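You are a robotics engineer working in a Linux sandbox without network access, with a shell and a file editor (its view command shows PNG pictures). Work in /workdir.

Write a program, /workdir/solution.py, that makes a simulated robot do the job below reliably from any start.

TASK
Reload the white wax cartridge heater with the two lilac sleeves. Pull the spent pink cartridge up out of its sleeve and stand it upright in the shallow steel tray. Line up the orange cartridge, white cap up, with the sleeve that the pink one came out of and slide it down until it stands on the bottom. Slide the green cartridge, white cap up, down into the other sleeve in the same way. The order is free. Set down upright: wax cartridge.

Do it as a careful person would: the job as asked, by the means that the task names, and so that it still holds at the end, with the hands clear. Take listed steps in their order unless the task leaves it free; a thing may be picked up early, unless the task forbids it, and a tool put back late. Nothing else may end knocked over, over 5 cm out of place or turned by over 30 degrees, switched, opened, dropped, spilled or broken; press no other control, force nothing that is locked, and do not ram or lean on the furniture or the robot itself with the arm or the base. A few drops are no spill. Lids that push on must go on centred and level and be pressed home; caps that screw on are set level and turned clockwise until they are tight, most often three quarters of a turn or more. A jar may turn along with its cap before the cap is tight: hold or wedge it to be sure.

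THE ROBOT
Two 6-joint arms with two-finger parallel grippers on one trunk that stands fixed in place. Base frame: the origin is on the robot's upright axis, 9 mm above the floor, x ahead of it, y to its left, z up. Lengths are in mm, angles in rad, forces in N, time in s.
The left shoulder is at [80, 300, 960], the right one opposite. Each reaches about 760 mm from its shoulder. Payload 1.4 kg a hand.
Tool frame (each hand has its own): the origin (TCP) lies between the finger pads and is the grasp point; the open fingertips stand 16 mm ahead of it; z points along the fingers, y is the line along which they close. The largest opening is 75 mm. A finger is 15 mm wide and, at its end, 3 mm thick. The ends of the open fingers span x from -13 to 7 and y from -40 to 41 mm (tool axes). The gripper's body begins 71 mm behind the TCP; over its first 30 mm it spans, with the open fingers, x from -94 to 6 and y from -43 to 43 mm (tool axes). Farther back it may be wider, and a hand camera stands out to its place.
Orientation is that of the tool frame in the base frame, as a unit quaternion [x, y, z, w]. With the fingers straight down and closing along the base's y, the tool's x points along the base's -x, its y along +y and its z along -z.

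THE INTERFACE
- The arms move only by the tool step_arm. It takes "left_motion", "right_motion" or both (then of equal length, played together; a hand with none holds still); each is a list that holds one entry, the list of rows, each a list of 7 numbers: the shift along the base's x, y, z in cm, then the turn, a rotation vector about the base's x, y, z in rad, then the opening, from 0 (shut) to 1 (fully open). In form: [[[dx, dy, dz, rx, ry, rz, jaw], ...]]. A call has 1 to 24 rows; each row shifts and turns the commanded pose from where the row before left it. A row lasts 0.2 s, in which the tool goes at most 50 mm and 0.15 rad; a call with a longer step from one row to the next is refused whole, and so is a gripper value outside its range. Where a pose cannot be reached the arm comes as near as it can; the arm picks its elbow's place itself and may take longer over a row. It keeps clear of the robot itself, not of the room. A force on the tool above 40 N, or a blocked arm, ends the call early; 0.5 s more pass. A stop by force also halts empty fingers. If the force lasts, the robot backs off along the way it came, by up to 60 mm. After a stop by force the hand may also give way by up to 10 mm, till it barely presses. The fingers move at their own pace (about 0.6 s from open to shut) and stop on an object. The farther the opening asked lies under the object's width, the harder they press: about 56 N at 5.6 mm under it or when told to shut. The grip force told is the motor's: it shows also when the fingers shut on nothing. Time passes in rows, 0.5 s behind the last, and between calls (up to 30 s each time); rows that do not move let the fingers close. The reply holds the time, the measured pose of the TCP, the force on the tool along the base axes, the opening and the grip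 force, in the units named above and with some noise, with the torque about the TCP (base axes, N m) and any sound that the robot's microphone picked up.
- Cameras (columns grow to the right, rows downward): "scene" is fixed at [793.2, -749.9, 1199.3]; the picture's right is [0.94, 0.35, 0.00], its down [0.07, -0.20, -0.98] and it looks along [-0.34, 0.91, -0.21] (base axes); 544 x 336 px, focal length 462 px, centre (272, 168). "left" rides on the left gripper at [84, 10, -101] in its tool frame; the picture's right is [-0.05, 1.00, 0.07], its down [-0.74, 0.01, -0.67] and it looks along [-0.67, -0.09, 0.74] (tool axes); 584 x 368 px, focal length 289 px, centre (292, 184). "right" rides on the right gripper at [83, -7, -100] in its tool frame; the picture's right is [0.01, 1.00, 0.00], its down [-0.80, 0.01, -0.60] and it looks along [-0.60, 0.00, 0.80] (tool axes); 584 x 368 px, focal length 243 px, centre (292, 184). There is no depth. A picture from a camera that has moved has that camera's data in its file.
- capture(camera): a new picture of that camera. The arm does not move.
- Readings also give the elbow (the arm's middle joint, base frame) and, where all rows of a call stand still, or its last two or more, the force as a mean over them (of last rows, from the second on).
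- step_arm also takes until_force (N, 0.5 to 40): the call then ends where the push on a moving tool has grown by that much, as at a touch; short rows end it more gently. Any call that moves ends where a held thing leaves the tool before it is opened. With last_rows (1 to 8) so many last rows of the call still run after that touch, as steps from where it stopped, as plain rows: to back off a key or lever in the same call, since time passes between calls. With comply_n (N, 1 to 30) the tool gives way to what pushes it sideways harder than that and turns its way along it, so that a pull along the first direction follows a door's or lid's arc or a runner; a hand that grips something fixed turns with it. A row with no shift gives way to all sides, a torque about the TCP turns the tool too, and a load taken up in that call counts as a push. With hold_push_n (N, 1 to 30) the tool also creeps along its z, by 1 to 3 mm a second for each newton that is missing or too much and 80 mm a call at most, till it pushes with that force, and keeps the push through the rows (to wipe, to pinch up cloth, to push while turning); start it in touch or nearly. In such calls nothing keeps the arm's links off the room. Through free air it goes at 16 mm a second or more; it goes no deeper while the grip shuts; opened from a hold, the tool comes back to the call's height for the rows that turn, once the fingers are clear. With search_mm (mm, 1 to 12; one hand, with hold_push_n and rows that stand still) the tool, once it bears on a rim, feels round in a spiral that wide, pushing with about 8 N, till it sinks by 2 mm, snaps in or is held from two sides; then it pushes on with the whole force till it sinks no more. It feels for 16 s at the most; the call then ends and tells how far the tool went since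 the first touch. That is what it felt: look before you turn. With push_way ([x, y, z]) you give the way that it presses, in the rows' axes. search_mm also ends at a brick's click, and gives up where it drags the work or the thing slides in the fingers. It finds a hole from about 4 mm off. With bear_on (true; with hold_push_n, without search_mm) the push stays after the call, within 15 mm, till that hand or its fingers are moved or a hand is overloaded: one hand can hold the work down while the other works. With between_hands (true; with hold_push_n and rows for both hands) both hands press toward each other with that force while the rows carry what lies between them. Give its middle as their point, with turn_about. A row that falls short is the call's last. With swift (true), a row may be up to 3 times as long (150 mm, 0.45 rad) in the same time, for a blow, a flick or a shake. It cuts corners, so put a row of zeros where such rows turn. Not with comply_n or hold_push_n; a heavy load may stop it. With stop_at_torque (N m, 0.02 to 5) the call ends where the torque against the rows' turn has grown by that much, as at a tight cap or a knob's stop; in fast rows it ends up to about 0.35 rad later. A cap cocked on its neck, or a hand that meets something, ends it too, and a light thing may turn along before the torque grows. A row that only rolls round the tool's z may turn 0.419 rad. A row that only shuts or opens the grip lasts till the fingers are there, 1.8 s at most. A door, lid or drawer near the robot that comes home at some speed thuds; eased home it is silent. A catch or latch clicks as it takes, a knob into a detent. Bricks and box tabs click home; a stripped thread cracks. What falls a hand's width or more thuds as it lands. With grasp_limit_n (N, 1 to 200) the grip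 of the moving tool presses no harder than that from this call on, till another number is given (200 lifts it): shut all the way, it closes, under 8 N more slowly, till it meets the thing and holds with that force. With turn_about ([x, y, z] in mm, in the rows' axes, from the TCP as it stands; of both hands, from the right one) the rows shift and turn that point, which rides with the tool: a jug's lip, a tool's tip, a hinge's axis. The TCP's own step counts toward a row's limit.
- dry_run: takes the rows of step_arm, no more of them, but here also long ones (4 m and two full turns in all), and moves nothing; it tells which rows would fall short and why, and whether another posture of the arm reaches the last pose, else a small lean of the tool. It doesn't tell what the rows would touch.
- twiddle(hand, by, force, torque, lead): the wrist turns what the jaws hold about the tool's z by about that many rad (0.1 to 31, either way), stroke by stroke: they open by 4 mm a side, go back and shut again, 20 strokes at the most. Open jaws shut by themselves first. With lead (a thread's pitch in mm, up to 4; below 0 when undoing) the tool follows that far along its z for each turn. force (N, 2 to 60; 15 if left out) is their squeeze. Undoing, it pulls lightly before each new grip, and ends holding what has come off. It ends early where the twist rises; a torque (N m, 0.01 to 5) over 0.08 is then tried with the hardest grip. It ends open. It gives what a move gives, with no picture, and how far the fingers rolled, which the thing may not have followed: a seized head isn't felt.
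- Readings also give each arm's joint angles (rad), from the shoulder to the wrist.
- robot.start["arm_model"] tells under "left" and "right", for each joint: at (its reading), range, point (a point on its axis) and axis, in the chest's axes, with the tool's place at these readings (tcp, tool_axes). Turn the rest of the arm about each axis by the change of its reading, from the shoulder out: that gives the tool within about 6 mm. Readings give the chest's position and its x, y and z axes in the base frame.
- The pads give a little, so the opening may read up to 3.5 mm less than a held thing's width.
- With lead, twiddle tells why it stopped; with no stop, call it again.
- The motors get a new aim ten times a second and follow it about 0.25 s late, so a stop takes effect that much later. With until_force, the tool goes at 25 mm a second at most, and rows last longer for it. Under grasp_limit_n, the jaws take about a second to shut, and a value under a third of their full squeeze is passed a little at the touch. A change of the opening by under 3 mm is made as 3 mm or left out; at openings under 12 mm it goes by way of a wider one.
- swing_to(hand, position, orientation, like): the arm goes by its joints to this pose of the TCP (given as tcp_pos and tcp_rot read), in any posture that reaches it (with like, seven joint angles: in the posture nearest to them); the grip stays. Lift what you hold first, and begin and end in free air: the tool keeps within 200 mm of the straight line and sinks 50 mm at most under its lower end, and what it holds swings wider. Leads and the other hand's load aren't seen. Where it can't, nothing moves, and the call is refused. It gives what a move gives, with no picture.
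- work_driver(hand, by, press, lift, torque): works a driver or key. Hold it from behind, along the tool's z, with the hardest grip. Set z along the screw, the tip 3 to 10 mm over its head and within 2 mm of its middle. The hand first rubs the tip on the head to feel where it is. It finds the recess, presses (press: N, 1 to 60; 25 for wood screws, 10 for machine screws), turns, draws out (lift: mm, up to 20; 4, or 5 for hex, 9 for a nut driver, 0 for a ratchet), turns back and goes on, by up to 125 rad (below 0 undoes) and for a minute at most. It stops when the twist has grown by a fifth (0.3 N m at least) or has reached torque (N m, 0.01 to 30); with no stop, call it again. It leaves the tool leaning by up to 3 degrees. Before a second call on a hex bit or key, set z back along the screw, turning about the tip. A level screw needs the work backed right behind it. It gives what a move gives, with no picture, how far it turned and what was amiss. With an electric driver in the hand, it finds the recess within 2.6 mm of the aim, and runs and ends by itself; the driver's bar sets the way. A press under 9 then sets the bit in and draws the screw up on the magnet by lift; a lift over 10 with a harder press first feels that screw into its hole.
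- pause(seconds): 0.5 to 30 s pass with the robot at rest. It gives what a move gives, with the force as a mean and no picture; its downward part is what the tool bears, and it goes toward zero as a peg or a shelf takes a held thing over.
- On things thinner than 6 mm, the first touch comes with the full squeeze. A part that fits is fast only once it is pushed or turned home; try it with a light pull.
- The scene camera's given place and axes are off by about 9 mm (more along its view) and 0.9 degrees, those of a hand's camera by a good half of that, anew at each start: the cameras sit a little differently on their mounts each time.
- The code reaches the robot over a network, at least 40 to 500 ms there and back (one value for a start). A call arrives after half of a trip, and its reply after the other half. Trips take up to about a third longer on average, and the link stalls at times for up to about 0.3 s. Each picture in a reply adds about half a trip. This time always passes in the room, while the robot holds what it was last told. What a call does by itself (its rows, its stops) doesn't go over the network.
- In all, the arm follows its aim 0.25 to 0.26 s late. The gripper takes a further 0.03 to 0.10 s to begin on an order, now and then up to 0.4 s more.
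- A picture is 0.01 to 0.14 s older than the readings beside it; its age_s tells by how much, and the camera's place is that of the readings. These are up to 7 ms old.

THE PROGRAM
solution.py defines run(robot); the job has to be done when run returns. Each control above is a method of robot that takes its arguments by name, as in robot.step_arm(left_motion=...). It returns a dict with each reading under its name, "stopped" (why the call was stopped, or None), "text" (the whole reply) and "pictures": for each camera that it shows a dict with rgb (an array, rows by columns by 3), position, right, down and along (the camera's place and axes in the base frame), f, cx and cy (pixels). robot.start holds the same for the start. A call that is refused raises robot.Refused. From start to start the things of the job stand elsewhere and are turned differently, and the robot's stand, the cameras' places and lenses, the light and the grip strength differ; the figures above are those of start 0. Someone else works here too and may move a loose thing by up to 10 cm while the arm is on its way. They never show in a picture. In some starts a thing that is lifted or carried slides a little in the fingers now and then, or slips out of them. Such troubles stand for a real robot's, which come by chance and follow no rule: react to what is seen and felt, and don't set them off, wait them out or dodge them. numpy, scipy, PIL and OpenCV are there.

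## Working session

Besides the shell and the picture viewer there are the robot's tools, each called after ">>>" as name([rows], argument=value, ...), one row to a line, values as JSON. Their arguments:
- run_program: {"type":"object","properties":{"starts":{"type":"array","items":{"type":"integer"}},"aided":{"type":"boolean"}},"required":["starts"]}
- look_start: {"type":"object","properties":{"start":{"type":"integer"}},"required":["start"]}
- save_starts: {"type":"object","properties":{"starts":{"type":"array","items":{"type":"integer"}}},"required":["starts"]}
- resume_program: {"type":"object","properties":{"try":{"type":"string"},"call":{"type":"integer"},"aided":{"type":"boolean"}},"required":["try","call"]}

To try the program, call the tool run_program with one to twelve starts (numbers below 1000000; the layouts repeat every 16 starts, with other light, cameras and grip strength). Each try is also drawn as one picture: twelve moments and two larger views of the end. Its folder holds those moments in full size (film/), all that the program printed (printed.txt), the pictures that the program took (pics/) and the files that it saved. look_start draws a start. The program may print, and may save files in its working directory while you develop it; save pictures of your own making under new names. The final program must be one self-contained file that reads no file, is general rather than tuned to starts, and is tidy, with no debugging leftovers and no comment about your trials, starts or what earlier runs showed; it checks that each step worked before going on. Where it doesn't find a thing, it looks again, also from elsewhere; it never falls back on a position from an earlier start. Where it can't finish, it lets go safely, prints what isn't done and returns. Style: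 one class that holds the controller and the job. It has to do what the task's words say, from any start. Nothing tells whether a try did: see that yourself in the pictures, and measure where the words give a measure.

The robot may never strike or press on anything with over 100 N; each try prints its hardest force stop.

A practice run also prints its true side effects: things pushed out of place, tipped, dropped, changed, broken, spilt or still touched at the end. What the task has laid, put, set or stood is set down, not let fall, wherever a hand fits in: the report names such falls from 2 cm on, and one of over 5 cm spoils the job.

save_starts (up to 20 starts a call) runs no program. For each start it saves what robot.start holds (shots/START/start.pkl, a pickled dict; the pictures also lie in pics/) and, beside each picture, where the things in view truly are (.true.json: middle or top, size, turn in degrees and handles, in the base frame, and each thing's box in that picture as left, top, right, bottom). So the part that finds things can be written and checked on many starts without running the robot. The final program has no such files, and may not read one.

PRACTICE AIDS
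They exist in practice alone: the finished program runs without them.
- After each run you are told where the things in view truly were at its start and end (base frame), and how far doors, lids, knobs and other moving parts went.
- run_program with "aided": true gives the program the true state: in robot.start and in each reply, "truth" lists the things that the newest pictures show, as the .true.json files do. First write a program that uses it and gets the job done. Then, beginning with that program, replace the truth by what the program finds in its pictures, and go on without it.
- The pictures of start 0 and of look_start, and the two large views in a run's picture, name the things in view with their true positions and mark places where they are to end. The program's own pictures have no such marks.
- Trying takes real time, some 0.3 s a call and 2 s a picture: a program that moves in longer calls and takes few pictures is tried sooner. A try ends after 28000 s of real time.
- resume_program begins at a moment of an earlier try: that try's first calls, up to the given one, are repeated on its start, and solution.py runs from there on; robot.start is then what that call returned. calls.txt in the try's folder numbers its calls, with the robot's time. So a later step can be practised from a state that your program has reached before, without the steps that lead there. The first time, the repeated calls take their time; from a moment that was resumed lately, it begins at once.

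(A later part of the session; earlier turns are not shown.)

```bash
cd /workdir/dev && sed -n 315,328p p1_geometry.py; cat p3_estimate.py p4_motion.py
```

```text
        edges += [*box_edges(*boxes[-1], 0.6, True, (-1,)),
                  *ring_edges(np.array([0, y, SLEEVE_RIM]), 17.6, 29, 4, 0.3, False)]
        spots += wall_spots(y * Y, 20.2, 34.2, list(itertools.product((-18, 18), (78, 115))),
                            [(0, 78), (0, 115)])
    return shape(edges, spots, boxes)


def tray_shape():
    edges = list(ring_edges(19.4 * Z, 90.6, 50.5, 14, 1, True))
    spots = [((x, y, 19), Z) for x in (-72, -45, 45, 72) for y in (-34, 0, 34)]
    return shape(edges, spots, [((-90, -50, 0), (90, 50, 20), 12)], roughness=1.2)


def fingers_shape(opening):


class Reloader:
    """Sees, plans and moves; run() does the job."""

    def __init__(self, robot):
        self.robot = robot
        self.rng = np.random.default_rng(0)
        self.state, self.covariance, self.slots = np.zeros(0), np.zeros((0, 0)), {}
        self.joints, self.opening, self.fingers = {}, {}, {}
        self.note(robot.start)
        self.jaw = dict.fromkeys(HANDS, FULL_OPENING)
        self.drag = {hand: np.zeros(6) for hand in HANDS}
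        self.engaged, self.spent_side = None, 0
        self.views, self.blank, self.wood = {}, {}, {}
        self.mount = {name: camera_pose(picture) for name, picture in robot.start["pictures"].items()}

        self.reset("stand", np.diag([3 * DEG, 20]) ** 2)
        for camera in (*HANDS, "scene"):
            self.reset((camera, "mount"), self.loose(9, 1) if camera == "scene" else self.loose(5, 0.6))
            self.reset((camera, "focal"), np.array([[0.008 ** 2]]))
        for hand in HANDS:
            self.mount[hand] = inv(forward(hand, self.joints[hand])[0]) @ self.mount[hand]
            self.reset((hand, "offset"), np.diag(np.array([0.4, 0.4, 0.7, 2.2, 1.5, 2.5]) * DEG) ** 2)
            self.reset((hand, "gain"), np.diag(np.array([0.3, 0.4, 0.3, 0.4, 0.5, 0.4]) * DEG) ** 2)
            self.reset((hand, "tool"), self.loose(3, 0.3))
            self.reset((hand, "play"), self.loose(1.5, 0.3))

        models = {"heater": heater_shape(), "tray": tray_shape(), **dict.fromkeys(CARTRIDGES, cartridge_shape())}
        self.things = {name: Record(model=model, tint=name if name in CARTRIDGES else "pale",
                                    pose=None, hand=None, grasp=None) for name, model in models.items()}
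        for name in self.things:
            self.reset(name, self.loose(1, 1))
        axes = [np.arange(low, high, CELL) for low, high in zip(AREA_LOW, AREA_HIGH)]
        self.cells = np.stack([*np.meshgrid(*axes), np.zeros((len(axes[1]), len(axes[0])))], -1)
        self.bare, self.covered = np.zeros((2, *self.cells.shape[:2]), bool)
        self.clutter_distance = np.full(self.bare.shape, np.inf)
        self.counter_edge = AREA_LOW[0]

    # ------------------------------------------------------------ the filter

    @staticmethod
    def loose(mm, degrees):
        """The covariance of a pose that is unsure by so much, alike or axis by axis."""
        return np.diag(np.r_[np.broadcast_to(mm, 3), np.broadcast_to(degrees, 3) * DEG] ** 2)

    def reset(self, key, covariance):
        """Begin a part of the state anew, at zero and independent of all else."""
        if key not in self.slots:
            self.slots[key] = slice(len(self.state), len(self.state) + len(covariance))
            self.state = np.pad(self.state, (0, len(covariance)))
            self.covariance = np.pad(self.covariance, (0, len(covariance)))
        self.fade(key, 0, covariance)

    def fade(self, key, keep, noise):
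        """Keep only a share of a part of the state, and grow less sure of it."""
        slot = self.slots[key]
        self.state[slot] *= keep
        self.covariance[slot] *= keep
        self.covariance[:, slot] *= keep
        self.covariance[slot, slot] += noise

    def linearise(self, pose_of):
        """A pose that depends on the state, and its derivative by the state."""
        poses = pose_of(self.state + 1e-6 * np.eye(len(self.state) + 1, len(self.state), -1))
        return poses[0], gap(poses[0], poses[1:]).T / 1e-6

    def absorb(self, slope, prior, step, posterior):
        """Update the state, given that slope @ state, unsure by prior, proved to be off by step."""
        gain = self.covariance @ slope.T @ inv(prior)
        self.state = self.state + gain @ step
        self.covariance = self.covariance - gain @ (prior - posterior) @ gain.T
        self.covariance = (self.covariance + self.covariance.T) / 2

    def part(self, key, state=None):
        return (self.state if state is None else state)[..., self.slots[key]]

    def stand(self, state=None):
        """The base frame in the world; the search for the counter begins a hand under the shoulders."""
        stand = self.part("stand", state)
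        return pose((stand[..., 1:] + 100 - ARM_ROOT[2]) * Z, stand[..., :1] * Z)

    def true_joints(self, hand, joints, state=None):
        return joints + self.part((hand, "offset"), state) + self.part((hand, "gain"), state) * (joints - JOINT_MIDDLE)

    def tool_error(self, hand, state=None):
        return nudged(np.eye(4), self.part((hand, "tool"), state) + self.part((hand, "play"), state))

    def tool(self, hand, joints=None, state=None):
        """Where the tool truly is when the joints read as given (or as they read now)."""
        joints = self.true_joints(hand, self.joints[hand] if joints is None else joints, state)
        return self.stand(state) @ forward(hand, joints)[0] @ self.tool_error(hand, state)

    def joints_for(self, hand, tool):
        """What the joints have to read for the tool to be truly at the pose(s)."""
        true = backward(hand, inv(self.stand()) @ tool @ inv(self.tool_error(hand)))
        return 2 * true - self.true_joints(hand, true)

    def lens(self, camera, state=None):
        """A camera's pose on its hand, or in the base frame."""
        return nudged(self.mount[camera], self.part((camera, "mount"), state))

    def camera(self, camera, state=None):
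        return (self.stand(state) if camera == "scene" else self.tool(camera, None, state)) @ self.lens(camera, state)

    def where(self, name, state=None):
        thing = self.things[name]
        place = nudged(thing.pose, self.part(name, state))
        return self.tool(thing.hand, None, state) @ place if thing.hand else place

    def known(self):
        return [name for name, thing in self.things.items() if thing.pose is not None]

    def expect(self, name, place, covariance, hand=None):
        """Take a thing to be at a place in the world, or in a hand's frame."""
        self.things[name].pose, self.things[name].hand = place, hand
        self.reset(name, covariance)

    # ------------------------------------------------------------ seeing

    def aim(self, view):
        """Give a view its camera's best known pose and focal length."""
        view.pose = self.camera(view.camera)
        view.focal = view.told_focal * (1 + self.part((view.camera, "focal"))[0])

    def mask_robot(self, view):
        """Note for each pixel from which depth on the robot hides the room."""
        self.aim(view)
        view.robot_depth = np.full(view.rgb.shape[:2], 1e4, np.float32)
        balls = np.concatenate([self.balls(hand, self.joints[hand]) for hand in HANDS if hand != view.camera])
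        balls[:, :3] = carry(inv(view.pose), balls[:, :3])
        ring = np.array([[np.cos(a), np.sin(a)] for a in np.arange(12) * np.pi / 6])
        for *centre, radius in sorted(balls[balls[:, 2] > balls[:, 3] + 5], key=lambda ball: -ball[2]):
            across = unit(np.cross(centre, Y))
            rim = centre + radius * ring @ [across, unit(np.cross(centre, across))]
            cv2.fillConvexPoly(view.robot_depth, project(view, rim).astype(np.int32), centre[2] - radius)
        if view.camera in HANDS:
            finger = FINGER_HULL + Y * self.opening[view.camera] / 2
            palm = np.array(list(itertools.product((-70, 8), (-46, 46), (-68, -110))), float)
            own = np.zeros(view.rgb.shape[:2], np.uint8)
            for hull in (finger, finger * [1, -1, 1], palm):
                pixels = project(view, carry(inv(self.lens(view.camera)), hull))
                cv2.fillConvexPoly(own, cv2.convexHull(pixels.astype(np.int32)), 1)
            view.robot_depth[cv2.dilate(own, np.ones((7, 7))) > 0] = 0
            rimmed = cv2.dilate(own, np.ones((25, 25)), borderType=cv2.BORDER_CONSTANT, borderValue=1)
            self.blank.setdefault(view.camera, Record(**{**vars(view), "robot_depth": 1e4 * (1 - rimmed)}))

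    def level(self, view):
        """Correct the camera's turn by the room's straight lines."""
        place, slope = self.linearise(lambda state: self.camera(view.camera, state))
        prior = slope[3:] @ self.covariance @ slope[3:].T + (0.15 * DEG) ** 2 * np.eye(3)
        normals, length = room_lines(view)
        axes, information, _ = square_up(normals, length, place[:3, :3], 1.3 * np.sqrt(np.trace(prior)))
        miss = Rotation.from_matrix(axes @ place[:3, :3].T).as_rotvec()
        if miss @ inv(prior + inv(information)) @ miss < 30:
            posterior = inv(inv(prior) + information)
            self.absorb(slope[3:], prior, posterior @ information @ miss, posterior)

    def fit(self, view, model, tint, pose_of, solids=()):
        """Fit a model whose pose in the world is pose_of(state); the state is left as it is."""
        self.aim(view)
        place, slope = self.linearise(lambda state: inv(self.camera(view.camera, state)) @ pose_of(state))
        slope = np.r_[slope, np.eye(len(self.state))[self.slots[view.camera, "focal"]]]
        prior = slope @ self.covariance @ slope.T + np.diag([model.roughness] * 3 + [0.2 * DEG] * 3 + [0.002]) ** 2
        fit = fit_outline(view, model, tint, place, prior, solids, self.rng)
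        if fit:
            fit.view, fit.update = view, (slope, prior, fit.step, fit.covariance)
            fit.likeness = fit.match + 0.3 * fit.colour
            fit.merit = np.sqrt(fit.count) * (fit.likeness - 0.75) - 0.02 * fit.surprise
        return fit

    def fit_thing(self, view, name):
        back, thing = inv(self.camera(view.camera)), self.things[name]
        solids = [(back @ self.where(other), self.things[other].model) for other in self.known() if other != name]
        solids += [(back @ self.tool(hand), self.fingers[hand]) for hand in HANDS]
        if thing.hand == view.camera:
            view = unmasked(view)
        return self.fit(view, thing.model, view.tints[thing.tint], lambda state: self.where(name, state), solids)

    def accept(self, name, fit):
        self.absorb(*fit.update)
        fit.view.seen.add(name)

    def track(self, view, name):
        """Measure a thing in a view, if it shows about where it is expected; a held one is surely there."""
        fit = self.fit_thing(view, name)
        needed = 0.5 if self.things[name].hand else 0.55
        if fit and fit.match > needed and fit.surprise < 30 and (fit.likeness > 0.78 or self.things[name].hand):
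            self.accept(name, fit)

    def take_view(self, camera):
        view = self.views[camera] = new_view(camera, self.robot.capture(camera=camera)["pictures"][camera])
        self.mask_robot(view)
        self.level(view)
        if camera not in self.wood:
            self.aim(view)
            middle = self.cells[(abs(self.cells[..., :2] - (AREA_LOW + AREA_HIGH) / 2) < (130, 450)).all(-1)]
            points = carry(inv(view.pose), middle)
            self.wood[camera] = np.percentile(read(view.chroma, project(view, points[in_sight(view, points)])), 80, 0)
        view.tints = colour_maps(view.chroma, self.wood[camera])
        return view

    def look(self, *cameras):
        """Take pictures and measure all known things in them; returns the names of those seen."""
        resting = [name for name in self.known() if not self.things[name].hand]
        for name in resting:
            self.fade(name, 1, self.loose((0.3, 0.3, 0.02), (0.01, 0.01, 0.2)))
        views = [self.take_view(camera) for camera in cameras]
        for view in views:
            fits = {name: self.fit_thing(view, name) for name in resting}
            for _, name in sorted((-fit.match, name) for name, fit in fits.items() if fit):
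                self.track(view, name)
        for name in self.held(*cameras):
            self.find_in_fingers(name, views)
        return set().union(*(view.seen for view in views))

    def calibrate(self):
        """From the first pictures: how the room is turned, and how each camera sits on its hand."""
        view = new_view("scene", self.robot.start["pictures"]["scene"])
        self.mask_robot(view)
        normals, length = room_lines(view)
        axes = max((square_up(normals, length, (pose(turn=angle * DEG * Z) @ view.pose)[:3, :3], 3 * DEG)
                    for angle in range(-20, 21, 4)), key=lambda result: result[2])[0]
        self.part("stand")[0] = Rotation.from_matrix(axes @ view.pose[:3, :3].T).as_rotvec()[2]
        for hand in HANDS:
            self.measure_fingers(new_view(hand, self.robot.start["pictures"][hand]))

    def measure_fingers(self, view):
        fit = self.fit(unmasked(view), fingers_shape(self.opening[view.camera]), None, lambda state: self.tool(view.camera, None, state))
        if fit and fit.match > 0.63 and fit.surprise < 30:
            self.absorb(*fit.update)

    def resting_poses(self, name, lying, step):
        """All the ways in which a thing might rest in the area, at every so many cells."""
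        stances, turn = [np.eye(4)], np.arange(0, 180, 15)
        if name == "heater":
            turn = np.arange(-40, 41, 8)
        elif lying:
            stances = [pose(THICK / 2 * Z, np.pi / 2 * Y) @ pose(-TALL / 2 * Z),
                       pose(WIDE / 2 * Z, np.pi / 2 * X) @ pose(-TALL / 2 * Z)]
            turn = np.arange(0, 360, 15)
        turned = pose(turn=np.outer(turn * DEG, Z))[:, None] @ np.array(stances)
        return (pose(self.cells[::step, ::step].reshape(-1, 1, 1, 3)) @ turned).reshape(-1, 4, 4)

    def choose(self, name, options, views, hand=None):
        """Put a thing at that option (pose, covariance, handicap) which the views bear out best, if any."""
        thing, best = self.things[name], Record(score=0.3, option=None)
        before = self.state.copy(), self.covariance.copy(), thing.pose, thing.hand
        for *option, handicap in options:
            self.expect(name, *option, hand)
            fits = sorted(filter(None, (self.fit_thing(view, name) for view in views)), key=lambda fit: -fit.merit)
            score = sum(fit.merit for fit in fits) - handicap
            if score > best.score:
                best = Record(score=score, option=option, fits=fits)
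        self.state, self.covariance, thing.pose, thing.hand = before
        if best.option:
            self.expect(name, *best.option, hand)
            self.accept(name, best.fits[0])
            for fit in best.fits[1:]:
                self.track(fit.view, name)
        return best.option is not None

    def find(self, name, lying=False):
        """Search the newest pictures for a thing, wherever it may be."""
        thing, views = self.things[name], list(self.views.values())
        thing.pose = None
        grid, options = self.resting_poses(name, lying, 2), []
        for view in views:
            self.aim(view)
            unsure = self.loose((10, 10, 5), (5, 5, 8)) if lying else self.loose((12, 12, 0.1), (0.1, 0.1, 7))
            options += [(raised(place, self.floor_under(name, place)), unsure, 0.3)
                        for place in likely_poses(view, thing.model, view.tints[thing.tint], grid, self.rng)]
        if name in CARTRIDGES:
            options += [(self.sleeve(side), self.loose((1.5, 1.5, 1), (1, 1, 2)), 0.3) for side in (-1, 1)]
        return self.choose(name, options, views)

    def find_in_fingers(self, name, views):
        """Measure how a cartridge sits between the pads: as before, or slid and turned."""
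        thing = self.things[name]
        place, lever = inv(thing.grasp), np.eye(6)
        lever[:3, 3:] = np.cross(place[:3, 3], np.eye(3))
        firm, slack = (lever @ self.loose((mm, 0.6, mm), (0.6, degrees, 0.6)) @ lever.T
                       for mm, degrees in ((1.5, 0.9), (3, 4 if len(views) > 1 else 0.9)))
        options = [(place, firm, 0), *((place @ pose(slid * Z), slack, 0.4) for slid in range(-42, 15, 7))]
        self.choose(name, options, views, thing.hand)
        step = slip(thing.grasp, inv(self.in_hand(name)))
        if norm(step[:3]) > 3 or norm(step[3:]) > 3 * DEG:
            thing.grasp = thing.grasp @ pose(step[:3], step[3:])

    def floor_under(self, name, place):
        """The height on which a thing rests there: the tray's floor or the counter."""
        if name not in CARTRIDGES or "tray" not in self.known():
            return 0.0
        return TRAY_FLOOR * (abs((inv(self.where("tray")) @ place)[:2, 3]) < TRAY_INSIDE).all()

    def sleeve(self, side):
        """The pose of a cartridge that stands in the left (1) or right (-1) sleeve."""
        return self.where("heater") @ pose((0, side * SLEEVE_Y, SLEEVE_FLOOR))

    def map_counter(self):
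        """Mark where the hands' newest pictures show bare wood, and where something unknown."""
        for view in (self.views[hand] for hand in HANDS if hand in self.views):
            self.aim(view)
            back = inv(view.pose)
            points = carry(back, self.cells.reshape(-1, 3))
            shown = unhidden(view, points, [(back @ self.where(name), self.things[name].model) for name in self.known()])
            wood = read(view.tints["wood"], project(view, points)) > 0.5
            self.bare |= (shown & wood).reshape(self.bare.shape)
            self.covered |= (shown & ~wood).reshape(self.bare.shape)
        middle = abs(self.cells[:, 0, 1]) < 400
        wooden = self.bare[middle].sum(0) > 0.6 * (self.bare | self.covered)[middle].sum(0)
        ahead = self.cells[0, :, 0]
        self.counter_edge = ahead[~wooden & (ahead < self.where("heater")[0, 3] - 60)].max(initial=AREA_LOW[0])
        unknown = (self.covered & ~self.bare & (ahead > self.counter_edge + 20)).astype(np.uint8)
        bulky = cv2.morphologyEx(unknown, cv2.MORPH_OPEN, np.ones((5, 5)))
        self.clutter_distance = CELL * cv2.distanceTransform(1 - bulky, cv2.DIST_L2, 3)

    # ------------------------------------------------------------ moving

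    def note(self, reply):
        for hand in HANDS:
            tool = pose(reply[f"{hand}_tcp_pos"], Rotation.from_quat(reply[f"{hand}_tcp_rot"]).as_rotvec())
            self.joints[hand], self.opening[hand] = backward(hand, tool), reply[f"{hand}_opening"]
            self.fingers[hand] = fingers_shape(self.opening[hand])

    def held(self, *hands):
        return [name for name, thing in self.things.items() if thing.hand in hands]

    def in_hand(self, name):
        """A held thing's pose in the tool's frame."""
        return nudged(self.things[name].pose, self.part(name))

    def balls(self, hand, joints, loaded=False, opening=None):
        """Balls (x, y, z, radius) in the world that cover an arm at the joint reading(s)."""
        opening = np.asarray(self.opening[hand] if opening is None else opening)
        finger = FINGER_BALLS + opening[..., None, None] * [0, 0.5, 0, 0]
        lens = self.lens(hand)
        camera = lens[:3, 3] - 14 * lens[:3, 2]
        rigid = [GRIPPER_BALLS, [[*camera, 20], [*camera * [0.65, 1, 1], 12], [*camera * [0.35, 1, 1], 12]]]
        rigid += [np.c_[carry(self.in_hand(name), CARTRIDGE_BALLS[:, :3]), CARTRIDGE_BALLS[:, 3]]
                  for name in self.held(hand) if loaded]
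        _, elbow, wrist, motor = forward(hand, self.true_joints(hand, joints))[1]
        arm = np.stack([motor, *np.linspace(wrist, elbow, 6)], -2)
        parts = [(self.tool(hand, joints), part) for part in (finger, finger * [1, -1, 1, 1], np.concatenate(rigid))]
        parts.append((self.stand(), np.concatenate([arm, np.full_like(arm[..., :1], 42)], -1)))
        return np.concatenate([carry_balls(place, part) for place, part in parts], -2)

    def clearance(self, balls, ignoring=(), others=None, floor=True):
        """How far each ball is from the counter, all that stands on it, the trunk and other balls."""
        points = balls[..., :3]
        beside = read(self.clutter_distance, (points[..., :2] - AREA_LOW) / CELL)
        distances = [points[..., 2] + (0 if floor else np.inf), np.hypot(beside, np.maximum(points[..., 2] - CLUTTER_HEIGHT, 0)),
                     box_distance(carry(inv(self.stand()), points), *TRUNK)]
        for name in set(self.known()) - set(ignoring):
            local = carry(inv(self.where(name)), points)
            distances += [box_distance(local, low, high) for low, high, _ in self.things[name].model.boxes]
        if others is not None:
            apart = cdist(points.reshape(-1, 3), others[:, :3]) - others[:, 3]
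            distances.append(apart.min(1).reshape(beside.shape))
        return np.min(distances, 0) - balls[..., 3]

    def moved(self, hand, before):
        """The farther an arm has moved, the less holds of what was seen of its play."""
        keep = np.exp(-norm(self.joints[hand] - before) / 0.25)
        self.fade((hand, "play"), keep, (1 - keep ** 2) * self.loose(1.5, 0.3))
        self.views.pop(hand, None)

    def play(self, hand, path):
        """Take an arm through joint readings given row by row, aiming ahead against the friction."""
        path = np.concatenate([[self.joints[hand]], path])
        aims = []
        for joints, change in zip(path, np.diff(path, axis=0, prepend=path[:1])):
            self.drag[hand] = np.clip(self.drag[hand] + change / (0.12 * DEG), -1, 1)
            aims.append(joints + JOINT_DRAG * self.drag[hand])
        tools = forward(hand, np.array(aims))[0]
        steps = gap(tools[:-1], tools[1:])
        rows = np.c_[steps[:, :3] / 10, steps[:, 3:], np.full(len(steps), self.jaw[hand] / FULL_OPENING)]
        reply = self.robot.step_arm(**{f"{hand}_motion": [rows.tolist()]}, grasp_limit_n=GRIP_FORCE)
        self.note(reply)
        self.moved(hand, path[0])
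        self.check_grip(hand)
        if reply["stopped"]:
            self.drag[hand][:] = 0
            raise Setback(f"the {hand} arm was stopped: {reply['stopped']}")

    def slide(self, hand, goal, speed=70.0):
        """Move the tool along a straight line, at so many mm a second on average."""
        start = self.tool(hand)
        step = gap(start, goal)
        rows = int(min(max(norm(step[:3]) / (0.2 * speed), norm(step[3:]) / 0.07) + 2, MOST_ROWS))
        self.play(hand, self.joints_for(hand, nudged(start, eased(rows)[:, None] * step)))

    def settle(self, hand, goal, speed=70.0, slack=1):
        """Slide to a pose and make up for what the soft joints fall short."""
        for _ in range(3):
            if near(self.tool(hand), goal, slack):
                break
            self.slide(hand, goal, speed)

    def set_jaws(self, hand, opening):
        self.jaw[hand] = opening
        self.play(hand, [self.joints[hand]] * 3)

    def route(self, hand, goal):
        """Joint stops from here to a tool pose: of many tried, the way that is shortest and clearest."""
        ends = np.array([self.tool(hand), goal])
        first, last = self.joints[hand], np.clip(self.joints_for(hand, goal), JOINT_LOW - 0.05, JOINT_HIGH + 0.05)
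        other = self.balls(OTHER[hand], self.joints[OTHER[hand]])
        for boldness in (1, 1.5, 2, 2):
            detours = self.rng.uniform((-100, -60, 0, -0.1, -0.3, -0.2), (30, 60, 150, 0.1, 0.1, 0.2), (120, 2, 6))
            detours *= np.linspace(0, boldness, len(detours))[:, None, None] ** 0.7
            detours += self.rng.uniform(0, 0.6, (120, 2, 1)) ** 2 * gap(ends, ends[::-1])
            vias = np.clip(self.joints_for(hand, nudged(ends, detours)), JOINT_LOW, JOINT_HIGH)
            paths = np.array([along([first, *via, last], np.linspace(0, 1, 40)) for via in vias])
            balls = self.balls(hand, paths, loaded=True)
            clear = self.clearance(balls, self.held(hand), other).min(-1)
            stride = norm(np.diff(balls, axis=1), axis=-1).max(-1)
            risk = 40 * np.exp(-np.maximum(clear, -50) / 12)
            for name in self.held(hand):  # a load goes well over things, and stays over the counter
                under = carry_balls(self.tool(hand, paths) @ self.in_hand(name), np.array([[0, 0, -15, 25.0]]))
                risk += 15 * ramp(self.clearance(under, [name], floor=False)[..., 0], 12, -12)
                risk += 3 * ramp(under[..., 0, 0] - self.counter_edge, 90, 20)
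            cost = dot(stride, 1 + (risk[:, 1:] + risk[:, :-1]) / 2)
            cost[clear.min(1) < min(10, clear[0, 0] - 2, clear[0, -1] - 2)] = np.inf
            if np.isfinite(cost.min()):
                return [first, *vias[cost.argmin()], last]
        raise Setback(f"the {hand} arm has no free way")

    def travel(self, hand, goal):
        """Take the tool to a pose, round all that is in the way."""
        if norm(self.joints_for(hand, goal) - self.joints[hand]) < 0.06:
            return
        stops = self.route(hand, goal)
        shares = np.linspace(0, 1, 200)
        tools = self.tool(hand, along(stops, shares))
        steps = gap(tools[:-1], tools[1:])
        pace = 18 if self.held(hand) else 25
        rows = np.r_[0, np.cumsum(np.maximum(norm(steps[:, :3], axis=1) / pace, norm(steps[:, 3:], axis=1) / 0.075))]
        calls = int(rows[-1] // (MOST_ROWS - 3)) + 1
        for call in range(calls):
            progress = (call + eased(int(rows[-1] / calls) + 3)) / calls
            self.play(hand, along(stops, np.interp(progress * rows[-1], rows, shares)))
```

```bash
cd /workdir/dev && cat p5_job.py; cat wrap.py
```

```text
    # ------------------------------------------------------------ planning

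    def lift_from(self, places):
        """How far a cartridge has to rise from the place(s) to be free of sleeve, tray or counter."""
        return np.where(places[..., 2, 3] > SLEEVE_FLOOR - 15, SLEEVE_RIM - SLEEVE_FLOOR + 22, 42)

    def stages(self, places, grasps):
        """The tool's poses for work at a place: standing off, grasping and having lifted."""
        tools = places @ grasps
        return np.stack([tools @ pose(-STANDOFF * Z), tools, raised(tools, self.lift_from(places)[..., None])])

    def efforts(self, hand, name, places, grasps):
        """How awkward each grasp is at each place; infinite where it can't be done."""
        joints = self.joints_for(hand, self.stages(places[:, None], grasps))
        room = joint_room(joints).min(0)
        effort, reached = np.full(room.shape, np.inf), room > 0
        if reached.any():
            opening = np.broadcast_to(open_width(grasps), room.shape)[reached]
            clear = self.clearance(self.balls(hand, joints[:, reached], opening=opening), [name]).min(0)
            fingers, rest = clear[:, :2 * len(FINGER_BALLS)].min(1), clear[:, 2 * len(FINGER_BALLS):].min(1)
            awkward = 2 * np.exp(-room[reached] / 0.12) + np.exp(-fingers / 8) + 4 * np.exp(-rest / 14)
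            effort[reached] = np.where((fingers > 0) & (rest > 6), awkward, np.inf)
        return effort

    def goals(self, name):
        """Where a cartridge may end, and how much each such place is to be avoided."""
        if name != "pink":
            return self.sleeve(self.spent_side if name == "orange" else -self.spent_side)[None], np.zeros(1)
        offset, turn = np.array(list(itertools.product(range(-40, 41, 10), range(0, 180, 10))), float).T
        places = self.where("tray") @ pose(offset[:, None] * X + TRAY_FLOOR * Z, turn[:, None] * DEG * Z)
        return places, (offset / 35) ** 2

    def spare_places(self, name, lying):
        """Places on bare wood where a cartridge can wait, and how much each is to be avoided."""
        places = np.concatenate([self.resting_poses(name, stance, 5) for stance in {False, lying}])
        balls = carry_balls(places, CARTRIDGE_BALLS)
        middle = balls[..., :2].mean(1)
        bare = CELL * cv2.distanceTransform(self.bare.astype(np.uint8), cv2.DIST_L2, 3)
        free = self.clearance(balls, [name], floor=False).min(1)
        inland = middle[:, 0] - self.counter_edge
        usable = (read(bare, (middle - AREA_LOW) / CELL) > 20) & (free > 20) & (inland > 45) & (abs(middle[:, 1]) < 450)
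        return places[usable], np.exp((45 - inland[usable]) / 30) + 0.5 * np.exp((20 - free[usable]) / 20)

    def plan(self, name, anywhere=False):
        """The first transfer of the easiest series that takes a cartridge to its goal, or None."""
        thing = self.things[name]
        lying = tilt(self.where(name)) > 45 * DEG
        grasps = possible_grasps(lying)
        if thing.hand:
            grasps = np.concatenate([grasps, [inv(self.in_hand(name))]])
        spares, spare_cost = self.spare_places(name, lying)
        goals, goal_cost = (spares, spare_cost) if anywhere else self.goals(name)
        vacant = self.clearance(carry_balls(goals, CARTRIDGE_BALLS), [name, HOST[name]], floor=False).min(-1) > 0
        places = np.concatenate([goals, spares, [self.where(name)]])
        # A cartridge is the same after a half turn. The table's axes are hand, half turn, place, grasp.
        turned = np.array([places, places @ pose(turn=np.pi * Z)])
        table = np.array([[self.efforts(hand, name, either, grasps) for either in turned] for hand in HANDS])
        effort = table.min(1)
        remaining = np.r_[np.where(vacant, goal_cost, np.inf), np.full(len(spares) + 1, np.inf)]
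        for _ in range(3):
            putting = (effort + remaining[:, None]).min(1, keepdims=True)
            remaining[len(goals):-1] = (effort + putting).min((0, 2))[len(goals):-1] + spare_cost + 2
        taking = effort[:, -1:].copy()
        if thing.hand:
            taking[:] = np.inf
            taking[HANDS.index(thing.hand), 0, -1] = 0
        total = taking + effort + remaining[:, None]
        if not np.isfinite(total.min()):
            return None
        hand, place, grasp = np.unravel_index(total.argmin(), total.shape)
        source, target = (turned[table[hand, :, k, grasp].argmin(), k] for k in (-1, place))
        host = HOST[name] if place < len(goals) and not anywhere else None
        return Record(name=name, hand=HANDS[hand], grasp=grasps[grasp], host=host, cost=total.min(),
                      take=inv(places[-1]) @ source @ grasps[grasp],
                      place=inv(self.where(host)) @ target if host else target)

    def target(self, plan):
        return self.where(plan.host) @ plan.place if plan.host else plan.place

    def lookout_for(self, plan):
        """A pose from which the idle hand's camera sees the cartridge come down, clear of the work."""
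        hand, name = OTHER[plan.hand], plan.name
        stops = self.joints_for(plan.hand, self.stages(self.target(plan), plan.grasp))
        busy = self.balls(plan.hand, along(stops, np.linspace(0, 1, 9)), loaded=True).reshape(-1, 4)
        foot = raised(self.target(plan), self.lift_from(self.target(plan)) - 15)
        marks = carry(foot, np.array([[0, y, z] for y in (-25, 25) for z in (-25, 0, 45, 110)], float))

        bearing, slope, distance, aside, steeper = self.rng.uniform(
            (-1.6, 0.2, 170, -0.5, 0.25), (1.6, 0.9, 420, 0.5, 0.55), (4000, 5)).T
        drawback = distance / 700 + 0.3 * abs(slope - 0.55) + 0.8 * abs(abs(bearing) - 0.7)
        eyes = foot[:3, 3] - distance[:, None] * pointing(0, bearing, slope)[:, :3, 2]
        poses = pointing(eyes, bearing + aside, slope + steeper) @ pose(-self.lens(hand)[:3, 3])
        joints = self.joints_for(hand, poses)
        keep = np.flatnonzero(joint_room(joints) > 0.05)[:1200]
        poses, eyes = poses[keep], eyes[keep]
        clear = self.clearance(self.balls(hand, joints[keep]), self.held(plan.hand), busy).min(-1)
        rays = np.linspace(marks, eyes[:, None], 16)[1:-3]
        open_rays = self.clearance(np.concatenate([rays, np.full_like(rays[..., :1], 3)], -1), [name, plan.host],
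                                   self.balls(plan.hand, stops[2])).min(0) > 0
        framed = in_sight(self.blank[hand], carry(inv(poses @ self.lens(hand)), marks))
        score = (open_rays & framed).mean(1) - drawback[keep] - np.exp((30 - clear) / 15)
        if not (clear > 25).any():
            return lookout(hand, *ASIDE)
        return poses[np.where(clear > 25, score, -np.inf).argmax()]

    # ------------------------------------------------------------ the job

    def refresh(self, *cameras):
        """Look, and search for whatever isn't where it was; returns whether all things are known."""
        seen = self.look(*cameras)
        for name, thing in self.things.items():
            if name not in seen and not thing.hand and (name == "heater" or "heater" in self.known()):
                if not self.find(name) and name in CARTRIDGES:
                    self.find(name, lying=True)
        return len(self.known()) == len(self.things)

    def survey(self):
        """Look over the counter with the empty hands, from more places until all things are found."""
        hands = [hand for hand in HANDS if not self.held(hand)]
        for spot in LOOKOUTS:
            for hand in hands:
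                self.jaw[hand] = FULL_OPENING
                self.travel(hand, lookout(hand, *spot))
            mapped = self.bare.any()
            if self.refresh(*HANDS, "scene"):
                self.map_counter()
                if mapped:
                    return
        missing = set(self.things) - set(self.known())
        if missing:
            raise Setback(f"not found: {', '.join(sorted(missing))}")

    def in_place(self, name):
        if not {name, HOST[name]} <= set(self.known()) or self.things[name].hand:
            return False
        if name == "pink":
            place, slack = inv(raised(self.where("tray"), TRAY_FLOOR)) @ self.where(name), [*TRAY_INSIDE - 12, 6]
        else:
            place, slack = inv(self.goals(name)[0][0]) @ self.where(name), [10, 10, 5]
        return (abs(place[:3, 3]) < slack).all() and tilt(place) < 8 * DEG

    def undone(self):
        return [name for name in CARTRIDGES if not self.in_place(name)]

    def check_grip(self, hand):
        if self.opening[hand] < 6:
            for name in self.held(hand):
                self.things[name].pose = self.things[name].hand = None
            raise Setback(f"the {hand} hand holds nothing")

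    def pick(self, plan):
        """Close in on a cartridge by sight, lift it, and see that it still sits well in the fingers."""
        hand, name = plan.hand, plan.name
        self.jaw[hand] = float(open_width(plan.grasp))
        self.travel(hand, self.where(name) @ plan.take @ pose(-STANDOFF * Z))
        self.engaged = hand
        for back in (STANDOFF - 25, 0, 0):
            self.fade(name, 1, self.loose((3, 3, 0), (0, 0, 6)))
            if name not in self.look(hand):
                raise Setback(f"the {name} cartridge isn't where it was")
            self.settle(hand, self.where(name) @ plan.take @ pose(-back * Z))
        source = self.where(name) @ plan.take @ inv(plan.grasp)
        lifted = raised(self.tool(hand), self.lift_from(source))
        self.set_jaws(hand, 0)
        if abs(self.opening[hand] - grip_width(plan.grasp)) > 6:
            raise Setback(f"the fingers didn't close squarely on the {name} cartridge")
        step = slip(plan.grasp, inv(source) @ self.tool(hand))
        self.things[name].grasp = plan.grasp @ pose(step[:3], step[3:])
        self.expect(name, inv(self.things[name].grasp), self.loose(2, 1), hand)
        self.settle(hand, lifted, 35, slack=2)
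        self.look(hand, OTHER[hand])
        if inv(self.in_hand(name))[2, 3] > GRASP_HEIGHT + 14:
            self.touch_down(Record(**{**vars(plan), "host": None, "place": source}))
            raise Setback(f"the {name} cartridge slid in the fingers and was set back")
        self.engaged = None

    def line_up(self, plan, height):
        """Hold the cartridge so high over its place, and correct that by sight till it is right."""
        hand, name = plan.hand, plan.name
        for _ in range(4):
            missing = {name, plan.host or name} - self.look(hand, OTHER[hand], "scene")
            if missing:
                raise Setback(f"not where it was: {', '.join(sorted(missing))}")
            wanted = raised(self.target(plan), height)
            if near(self.where(name), wanted, 1.6 if plan.host == "heater" else 2):
                break
            self.settle(hand, wanted @ inv(self.in_hand(name)), 35)

    def height(self, plan):
        return gap(self.target(plan), self.where(plan.name))[2]

    def touch_down(self, plan):
        """Lower the cartridge by small steps till it is seen to be down and sinks no more, and let go."""
        hand, name = plan.hand, plan.name
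        line = self.target(plan) @ inv(self.in_hand(name))
        stalled, height = 0, self.height(plan)
        while stalled < np.interp(height, (-1, 2, 8), (3, 8, 32)) and height > -5:
            aim = max(height - np.clip(height / 2, 4, 16), -8)
            # Making up for sideways misses would only build up force while the cartridge is held back.
            start = self.tool(hand) if stalled > 2 else raised(line, gap(line, self.tool(hand))[2])
            self.slide(hand, raised(start, aim - height), 18)
            if name not in self.look(hand):
                raise Setback(f"the {name} cartridge isn't properly between the fingers")
            height = self.height(plan)
            stalled = max(stalled + height - aim, 0) if height < 12 or height - aim > 6 else 0
        if stalled > 10:
            self.slide(hand, raised(self.tool(hand), 0.8 * stalled - 6), 18)
        if height > (10 if plan.host == "heater" else 6):
            raise Setback(f"the {name} cartridge doesn't go all the way down")
        self.let_go(hand, open_width(plan.grasp))

    def put(self, plan):
        """Carry the held cartridge over its place and stand it there."""
        hand, name = plan.hand, plan.name
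        lift = self.lift_from(self.target(plan))
        self.travel(hand, raised(self.target(plan), lift) @ inv(self.in_hand(name)))
        self.travel(OTHER[hand], self.lookout_for(plan))
        self.line_up(plan, lift - 10)
        self.engaged = hand
        low = max(lift - 50, 12)
        self.slide(hand, raised(self.target(plan), low) @ inv(self.in_hand(name)), 20)
        if self.height(plan) > low + 17:
            raise Setback(f"the {name} cartridge met something on its way down")
        self.line_up(plan, low + 2)
        self.touch_down(plan)

    def loosen(self, hand):
        for name in self.held(hand):
            self.expect(name, self.where(name), self.loose(3, 2))

    def let_go(self, hand, opening):
        """Open the fingers and draw them back."""
        self.loosen(hand)
        self.set_jaws(hand, float(opening))
        self.slide(hand, self.tool(hand) @ pose(-STANDOFF * Z), 50)
        self.engaged = None

    def get_clear(self, hand):
        """Take a hand that is at work away from it: upward with its load, or backward if empty."""
        if self.held(hand):
            foot = self.where(*self.held(hand))[2, 3]
            free = SLEEVE_RIM + 22 if foot > SLEEVE_FLOOR - 15 else 42
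            self.settle(hand, raised(self.tool(hand), max(free - foot, 0)), 35, slack=2)
        else:
            self.let_go(hand, WIDE + 16)

    def transfer(self, anywhere=False):
        """Take the next cartridge that can be moved to its goal, or to a place on the way there."""
        waiting = self.held(*HANDS) or self.undone()
        plan = next(filter(None, (self.plan(name, anywhere) for name in waiting)), None)
        if not plan:
            raise Setback(f"no way found to move: {', '.join(waiting)}")
        idle = OTHER[plan.hand]
        self.travel(idle, lookout(idle, *ASIDE))
        if not self.held(plan.hand):
            self.pick(plan)
        self.put(plan)

    def abandon(self, name):
        """Lower a held cartridge onto whatever is under it, and let go."""
        hand = self.things[name].hand
        stalled = 0
        while stalled < 15 and self.where(name)[2, 3] > -10:
            lower = raised(self.tool(hand), -10)
            self.slide(hand, lower, 20)
            stalled = max(stalled + gap(lower, self.tool(hand))[2] - 2, 0)
        self.let_go(hand, WIDE + 16)

    def attempt(self, step, *arguments):
        """Do a step and tell whether it worked; if not, take the hand away from the work."""
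        try:
            step(*arguments)
            return True
        except (Setback, self.robot.Refused) as setback:
            print(f"Setback: {setback}.")
            hand, self.engaged = self.engaged, None
            if hand:
                self.attempt(self.get_clear, hand)
            return False

    def run(self):
        self.calibrate()
        for hand in HANDS:
            self.attempt(self.slide, hand, lookout(hand, *RISEN), 100)
        for transfers in itertools.count():
            surveyed = self.attempt(self.survey) or self.attempt(self.survey)
            if surveyed and not self.spent_side:
                self.spent_side = np.sign((inv(self.where("heater")) @ self.where("pink"))[1, 3])
            if not surveyed or not self.undone() or transfers == MOST_TRANSFERS:
                break
            self.attempt(self.transfer)
        for name in self.held(*HANDS):
            if not self.attempt(self.transfer, True) and self.things[name].hand:
                self.attempt(self.abandon, name)
        for name in self.undone():
            print(f"Not done: the {name} cartridge doesn't stand in its place in the {HOST[name]}.")
        if not self.undone():
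            print("The heater is reloaded and the spent cartridge stands in the tray.")


def run(robot):
    Reloader(robot).run()
"""Logging wrapper round the real program (development only)."""
import os,sys,pickle,time,traceback,numpy as np,cv2
import full as F
from full import *
NAMES={'rose wax cartridge':'pink','honey wax cartridge':'orange','aloe wax cartridge':'green','kidney tray':'tray','wax cartridge heater':'heater'}
MID={'heater':[-15.5,0,66],'tray':[0,0,10]}
def f1(v,d=1):return '['+' '.join(f'{x:.{d}f}' for x in np.ravel(v))+']'
class Tape:
    def __init__(s,robot):
        s.r=robot;s.start=robot.start;s.log=[('start',{},robot.start)];s.Refused=robot.Refused;s.truth={};s.t=0;s.last=robot.start
    def __getattr__(s,k):
        def call(**kw):
            r=getattr(s.r,k)(**kw);s.log.append((k,kw,r));s.t=r.get('time_s',s.t)
            if k!='capture':s.last=r
            return r
        return call
class Dev(F.Reloader):
    out='.'
    def __init__(s,robot):
        s.f=open(s.out+'/dbg.txt','w');os.makedirs(s.out+'/ov',exist_ok=True);s.fits={};s.opts=[];s.margin=9
        super().__init__(robot)
    def L(s,*a):
        print(f'{len(s.robot.log)-1:3d} t={s.robot.t:.0f}',*a,file=s.f,flush=True)
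    def truth(s):
        T={}
        for k,kw,r in s.robot.log[::-1]:
            if k!='capture':break
            for t in (r.get('truth') or []):
                if isinstance(t,dict) and t.get('name') in NAMES and 'centre' in t:T.setdefault(NAMES[t['name']],t)
        return T
    def errs(s):
        o=[]
        for n,t in s.truth().items():
            if n in s.known():
                P=inv(s.stand())@s.where(n);c=carry(P,np.array([MID.get(n,[0,0,66.8])],float))[0]
                ax=P[:3,0] if n=='tray' else P[:3,1]
                o.append(f"{n}{f1(c-t['centre'],0)}y{(np.degrees(np.arctan2(ax[1],ax[0]))-t['yaw']+90)%180-90:.0f}t{np.degrees(tilt(P)):.0f}/{t['tilt']:.0f}")
        return ' '.join(o)
    def track(s,view,name,*a,**k):
        s.lastfit=None
        r=super().track(view,name,*a,**k);s.fits[id(view.seen),name]=s.lastfit
        return r
    def accept(s,name,fit):
        super().accept(name,fit);s.fits[id(fit.view.seen),name]=fit
    def fit_thing(s,view,name):
        f=super().fit_thing(view,name)
        if f and s.things[name].hand==view.camera:
            st,cv=s.state.copy(),s.covariance.copy();s.absorb(*f.update);s.opts.append((f.merit,inv(s.in_hand(name))[2,3]));s.state,s.covariance=st,cv
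        return f
    def find_in_fingers(s,name,views):
        s.opts=[];super().find_in_fingers(name,views);z=inv(s.in_hand(name))[2,3]
        s.margin=max([m for m,g in s.opts if abs(g-z)<4],default=-9)-max([m for m,g in s.opts if abs(g-z)>=6],default=-9)
    def fit(s,*a,**k):
        s.lastfit=super().fit(*a,**k);return s.lastfit
    def draw(s,view):
        s.aim(view);im=cv2.resize(view.rgb,None,fx=2,fy=2,interpolation=cv2.INTER_CUBIC);back=inv(view.pose);txt=[]
        cs,_=cv2.findContours(cv2.resize((view.robot_depth<5000).astype(np.uint8),None,fx=2,fy=2),cv2.RETR_LIST,cv2.CHAIN_APPROX_SIMPLE);cv2.drawContours(im,cs,-1,(90,90,255),1)
        for n in s.known():
            sm=outline(view,s.things[n].model,back@s.where(n),[(back@s.where(o),s.things[o].model) for o in s.known() if o!=n])
            for u in sm.pixels:cv2.circle(im,tuple(np.rint((u*2+.5)*8).astype(int)),10,(0,255,255) if n in view.seen else (255,0,0),-1,cv2.LINE_AA,3)
            f=s.fits.get((id(view.seen),n))
            if f:txt.append(f"{n}{'+' if n in view.seen else '-'}m{f.match:.2f}c{f.colour:.2f}n{f.count:.0f}s{f.surprise:.0f}")
        if view.camera!='scene':im=np.ascontiguousarray(im[::-1,::-1])
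        cv2.putText(im,f'{view.no} {view.camera}',(5,25),0,.8,(255,255,0),2)
        cv2.imwrite(f'{s.out}/ov/{view.no:03d}{view.camera[0]}.jpg',im[...,::-1],[1,88])
        return f'{view.no}{view.camera[0]}: '+' '.join(txt)
    def look(s,*cams,**k):
        n=len(s.robot.log);s.fits={};r=super().look(*cams,**k)
        for i,c in enumerate(cams):s.views[c].no=n+i;s.L('  look',s.draw(s.views[c]))
        e=s.errs()
        for n in s.held(*HANDS):e+=' grip'+f1(inv(s.in_hand(n))[:3,3])+f' mg{s.margin:.1f}'
        if e:s.L('  err',e)
        return r
    def find(s,name,*a,**k):
        t=time.process_time();r=super().find(name,*a,**k)
        s.L('find',name,a,k,r,f1(s.where(name)[:3,3]) if r else '',f'{time.process_time()-t:.1f}s')
        return r
    def refresh(s,*a,**k):
        n=s.f.tell();r=super().refresh(*a,**k)
        for v in s.views.values():s.L('  refr',s.draw(v))
        s.L('  err',s.errs(),'stand',f1(s.part('stand')*[57.3,1]))
        return r
    def map_counter(s):
        super().map_counter()
        im=np.zeros((*s.bare.shape,3),np.uint8);im[s.covered]=(90,90,90);im[s.bare]=(60,120,170);im[s.clutter_distance==0]=(0,0,255)
        im[:,int((s.counter_edge-AREA_LOW[0])/CELL)]=255
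        for n in s.known():
            for lo,hi,_ in s.things[n].model.boxes:
                P=carry(s.where(n),np.array(list(itertools.product(*zip(lo,hi)))))
                cv2.polylines(im,[cv2.convexHull(np.rint((P[:,:2]-AREA_LOW)/CELL).astype(np.int32))],True,(0,255,0))
        cv2.imwrite(f'{s.out}/ov/map.png',cv2.resize(im.transpose(1,0,2)[::-1,::-1],None,fx=2,fy=2,interpolation=0))
    def play(s,hand,path,*a,**k):
        try:super().play(hand,path,*a,**k)
        finally:
            r=s.robot.last;g=gap(s.tool(hand,np.asarray(path)[-1]),s.tool(hand))
            s.L('  play',hand[0],len(path),'at',f1(s.tool(hand)[:3,3]),'off',f1(g[:3]),f1(g[3:]/DEG),'F',f1(r[hand+'_force'],0),'o',r[hand+'_opening'],r[hand+'_gripper_force'],r['stopped'] or '',[l for l in r['text'].split('\n') if 'sound' in l or 'heard' in l] or '')
    def route(s,hand,goal):
        st=super().route(hand,goal);P=along(st,np.linspace(0,1,60))
        c=s.clearance(s.balls(hand,P,loaded=True),s.held(hand),s.balls(OTHER[hand],s.joints[OTHER[hand]])).min(-1)
        s.L(' route',hand,'clear',f1([c[0],c.min(),c[-1]],0),'via',f1(s.tool(hand,np.array(st[1:]))[:,:3,3],0));return st
    def plan(s,name,*a,**k):
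        t=time.process_time();p=super().plan(name,*a,**k)
        if not p:s.L('NOPLAN',name);return p
        T=s.target(p)@p.grasp;S=s.where(name)@p.take
        hd=lambda T:f'{np.degrees(np.arctan2(T[1,2],T[0,2])):.0f}'
        s.L('PLAN',name,p.hand,'w',grip_width(p.grasp),'pitch',f'{np.degrees(np.arcsin(-p.grasp[2,2])):.0f}','from',f1(S[:3,3],0),hd(S),'to',p.host,f1(T[:3,3],0),hd(T),f'cost {getattr(p,"cost",0):.2f} {time.process_time()-t:.1f}s');return p
for nm in ['survey','pick','put','line_up','let_go','touch_down']:
    def mk(nm):
        def m(s,*a,**k):
            s.L(nm.upper(),*[x for x in a if not isinstance(x,Record)])
            try:return getattr(F.Reloader,nm)(s,*a,**k)
            except Setback as e:
                if not hasattr(e,'told'):s.L('SETBACK in',nm,e);e.told=1
                raise
        return m
    if hasattr(F.Reloader,nm):setattr(Dev,nm,mk(nm))
def run(robot):
    tape=Tape(robot)
    try:Dev(tape).run()
    finally:
        pickle.dump(tape.log,open('log.pkl','wb'))
```

```bash
cd /workdir/dev && cat ed.py rep.py ly.py lk.py sh.sh mv.py; ls /workdir /workdir/runs 2>/dev/null | head -80
```

```text
import glob
def rep(old,new,count=1):
    fs=[f for f in sorted(glob.glob('/workdir/dev/p[0-9]_*.py')) if old in open(f).read()]
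    assert len(fs)==1,(len(fs),old[:70])
    s=open(fs[0]).read();assert count==0 or s.count(old)==count,(s.count(old),old[:70])
    open(fs[0],'w').write(s.replace(old,new))
def repdef(name,new):
    import re
    for f in sorted(glob.glob('/workdir/dev/p[0-9]_*.py')):
        s=open(f).read();m=re.search(r'^( *)def '+name+r'\(.*\n(?:\1 .*\n|\n(?=\1 ))*',s,re.M)
        if m:open(f,'w').write(s[:m.start()]+new.lstrip('\n')+s[m.end():]);return
    assert 0,name
# short report of runs: plans, setbacks, slides, relative errors of the held thing
import sys,re,glob,numpy as np
for d in sorted(sum((glob.glob(f'/workdir/runs/{a}*') for a in sys.argv[1:]),[])):
    print('==',d.split('/')[-1]);g=None
    for l in open(d+'/dbg.txt'):
        l=l.rstrip()
        if 'PLAN' in l:g=97;print(l[:120])
        elif 'SETBACK' in l or (' find ' in l and int(l.split()[0])>12) or (' find ' in l and 'False' in l):print(l[:150])
        elif ' play ' in l and re.search(r'o [\d.-]+ [\d.-]+ +\S',l):print(l[:60],re.search(r'F \[.*',l).group(0)[:200])
        m=re.search(r'grip\[(.*?)\]',l)
        if m:
            z=float(m.group(1).split()[2])
            if abs(z-g)>5:print('   slid',l.split()[0],m.group(0));g=z
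import sys;from replay import *
rng=np.random.default_rng(int(sys.argv[1]))
for run in sys.argv[2:]:
    d=replay('/workdir/runs/'+run,13);d.spent_side=1
    p=d.plan('pink');d.expect('pink',d.target(p),d.loose(1,1))
    for n in ['green','orange']:
        home=d.where(n);o=[]
        for k in range(4):
            while 1:
                a=rng.uniform(-np.pi,np.pi);P=pose(home[:3,3],a*Z)@pose(THICK/2*Z+12*X,np.pi/2*Y)
                if d.clearance(carry_balls(P,CARTRIDGE_BALLS),[n],floor=False).min()>0 and carry(P,70*Z[None])[0,0]>d.counter_edge+10:break
            d.expect(n,P,d.loose(1,1));seq=f'{np.degrees(a):.0f}:';t=time.process_time()
            for i in range(5):
                p=d.plan(n)
                if i==0:seq+=f'({time.process_time()-t:.0f}s)'
                if not p:seq+='X';break
                seq+=p.hand[0]+('H' if p.host else 'u' if tilt(d.target(p))<.5 else 'f' if d.target(p)[2,3]<15 else 'e');d.expect(n,d.target(p),d.loose(1,1))
                if p.host:break
            o.append(seq)
        d.expect(n,home,d.loose(1,1));print(run,n,f1(home[:2,3],0),*o,flush=True)
import sys;from replay import *
for run in ['009_start10','009_start12','009_start14','009_start15','009_start3','009_start9','009_start11']:
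    d=replay('/workdir/runs/'+run,13);d.spent_side=1
    p=d.plan('pink');d.expect('pink',d.target(p),d.loose(1,1))
    for n in ['green','orange']:
        while True:
            p=d.plan(n);h=OTHER[p.hand];T=d.lookout_for(p);e=(T@d.lens(h))[:3,3];v=d.target(p)[:3,3]+[0,0,80 if p.host else 27]-e
            if p.host:print(run,n,p.hand,'eye',f1(e,0),'bearing %.0f dist %.0f'%(np.degrees(np.arctan2(v[1],v[0])),norm(v)),'room %.2f'%joint_room(d.joints_for(h,T)))
            d.expect(n,d.target(p),d.loose(1,1))
            if p.host:break
#!/bin/bash
# sh.sh file from to name : the log with only one thing
o=$(echo "heater tray pink orange green" | tr ' ' '\n' | grep -v -E "$4" | tr '\n' '|' | sed 's/|$//')
awk -v a=$2 -v b=$3 '$1>=a && $1<=b' $1/dbg.txt | sed -E "s/($o)\[[^]]*\][^ ]* ?//g; s/($o)[+-][^ ]* ?//g; s/ t=[0-9]+ +/ /" | grep -v -E '(: |err )$' | cut -c1-150
# things that truly moved while no hand was near
import sys,glob,pickle,numpy as np
for d in sorted(sum((glob.glob(f'/workdir/runs/{a}') for a in sys.argv[1:]),[])):
    L=pickle.load(open(d+'/log.pkl','rb'));last={};held=-1;out=[]
    for i,(k,kw,r) in enumerate(L):
        if k=='step_arm' and max(r['left_gripper_force'],r['right_gripper_force'])>10:held=i
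        for t in r.get('truth') or []:
            if isinstance(t,dict) and 'centre' in t and k!='step_arm':
                n=t['name'];c=np.array(t['centre'])
                if n in last and np.linalg.norm(c-last[n][1])>8 and (held<last[n][0] or not n.endswith('wax cartridge')):out.append((n,last[n][0],i,(c-last[n][1]).tolist()))
                last[n]=i,c
    if out:print(d[14:],out)
/workdir:
dev
pics
runs
shots
solution.py
start0

/workdir/runs:
002_start1
003_start0
004_start1
004_start12
004_start14
004_start5
006_start5
007_start0
007_start1
007_start2
007_start5
008_start2
008_start3
008_start4
008_start6
008_start7
008_start8
009_start10
009_start11
009_start12
009_start13
009_start14
009_start15
009_start3
009_start9
010_start17
010_start18
010_start20
010_start26
010_start30
010_start31
011_start101
```

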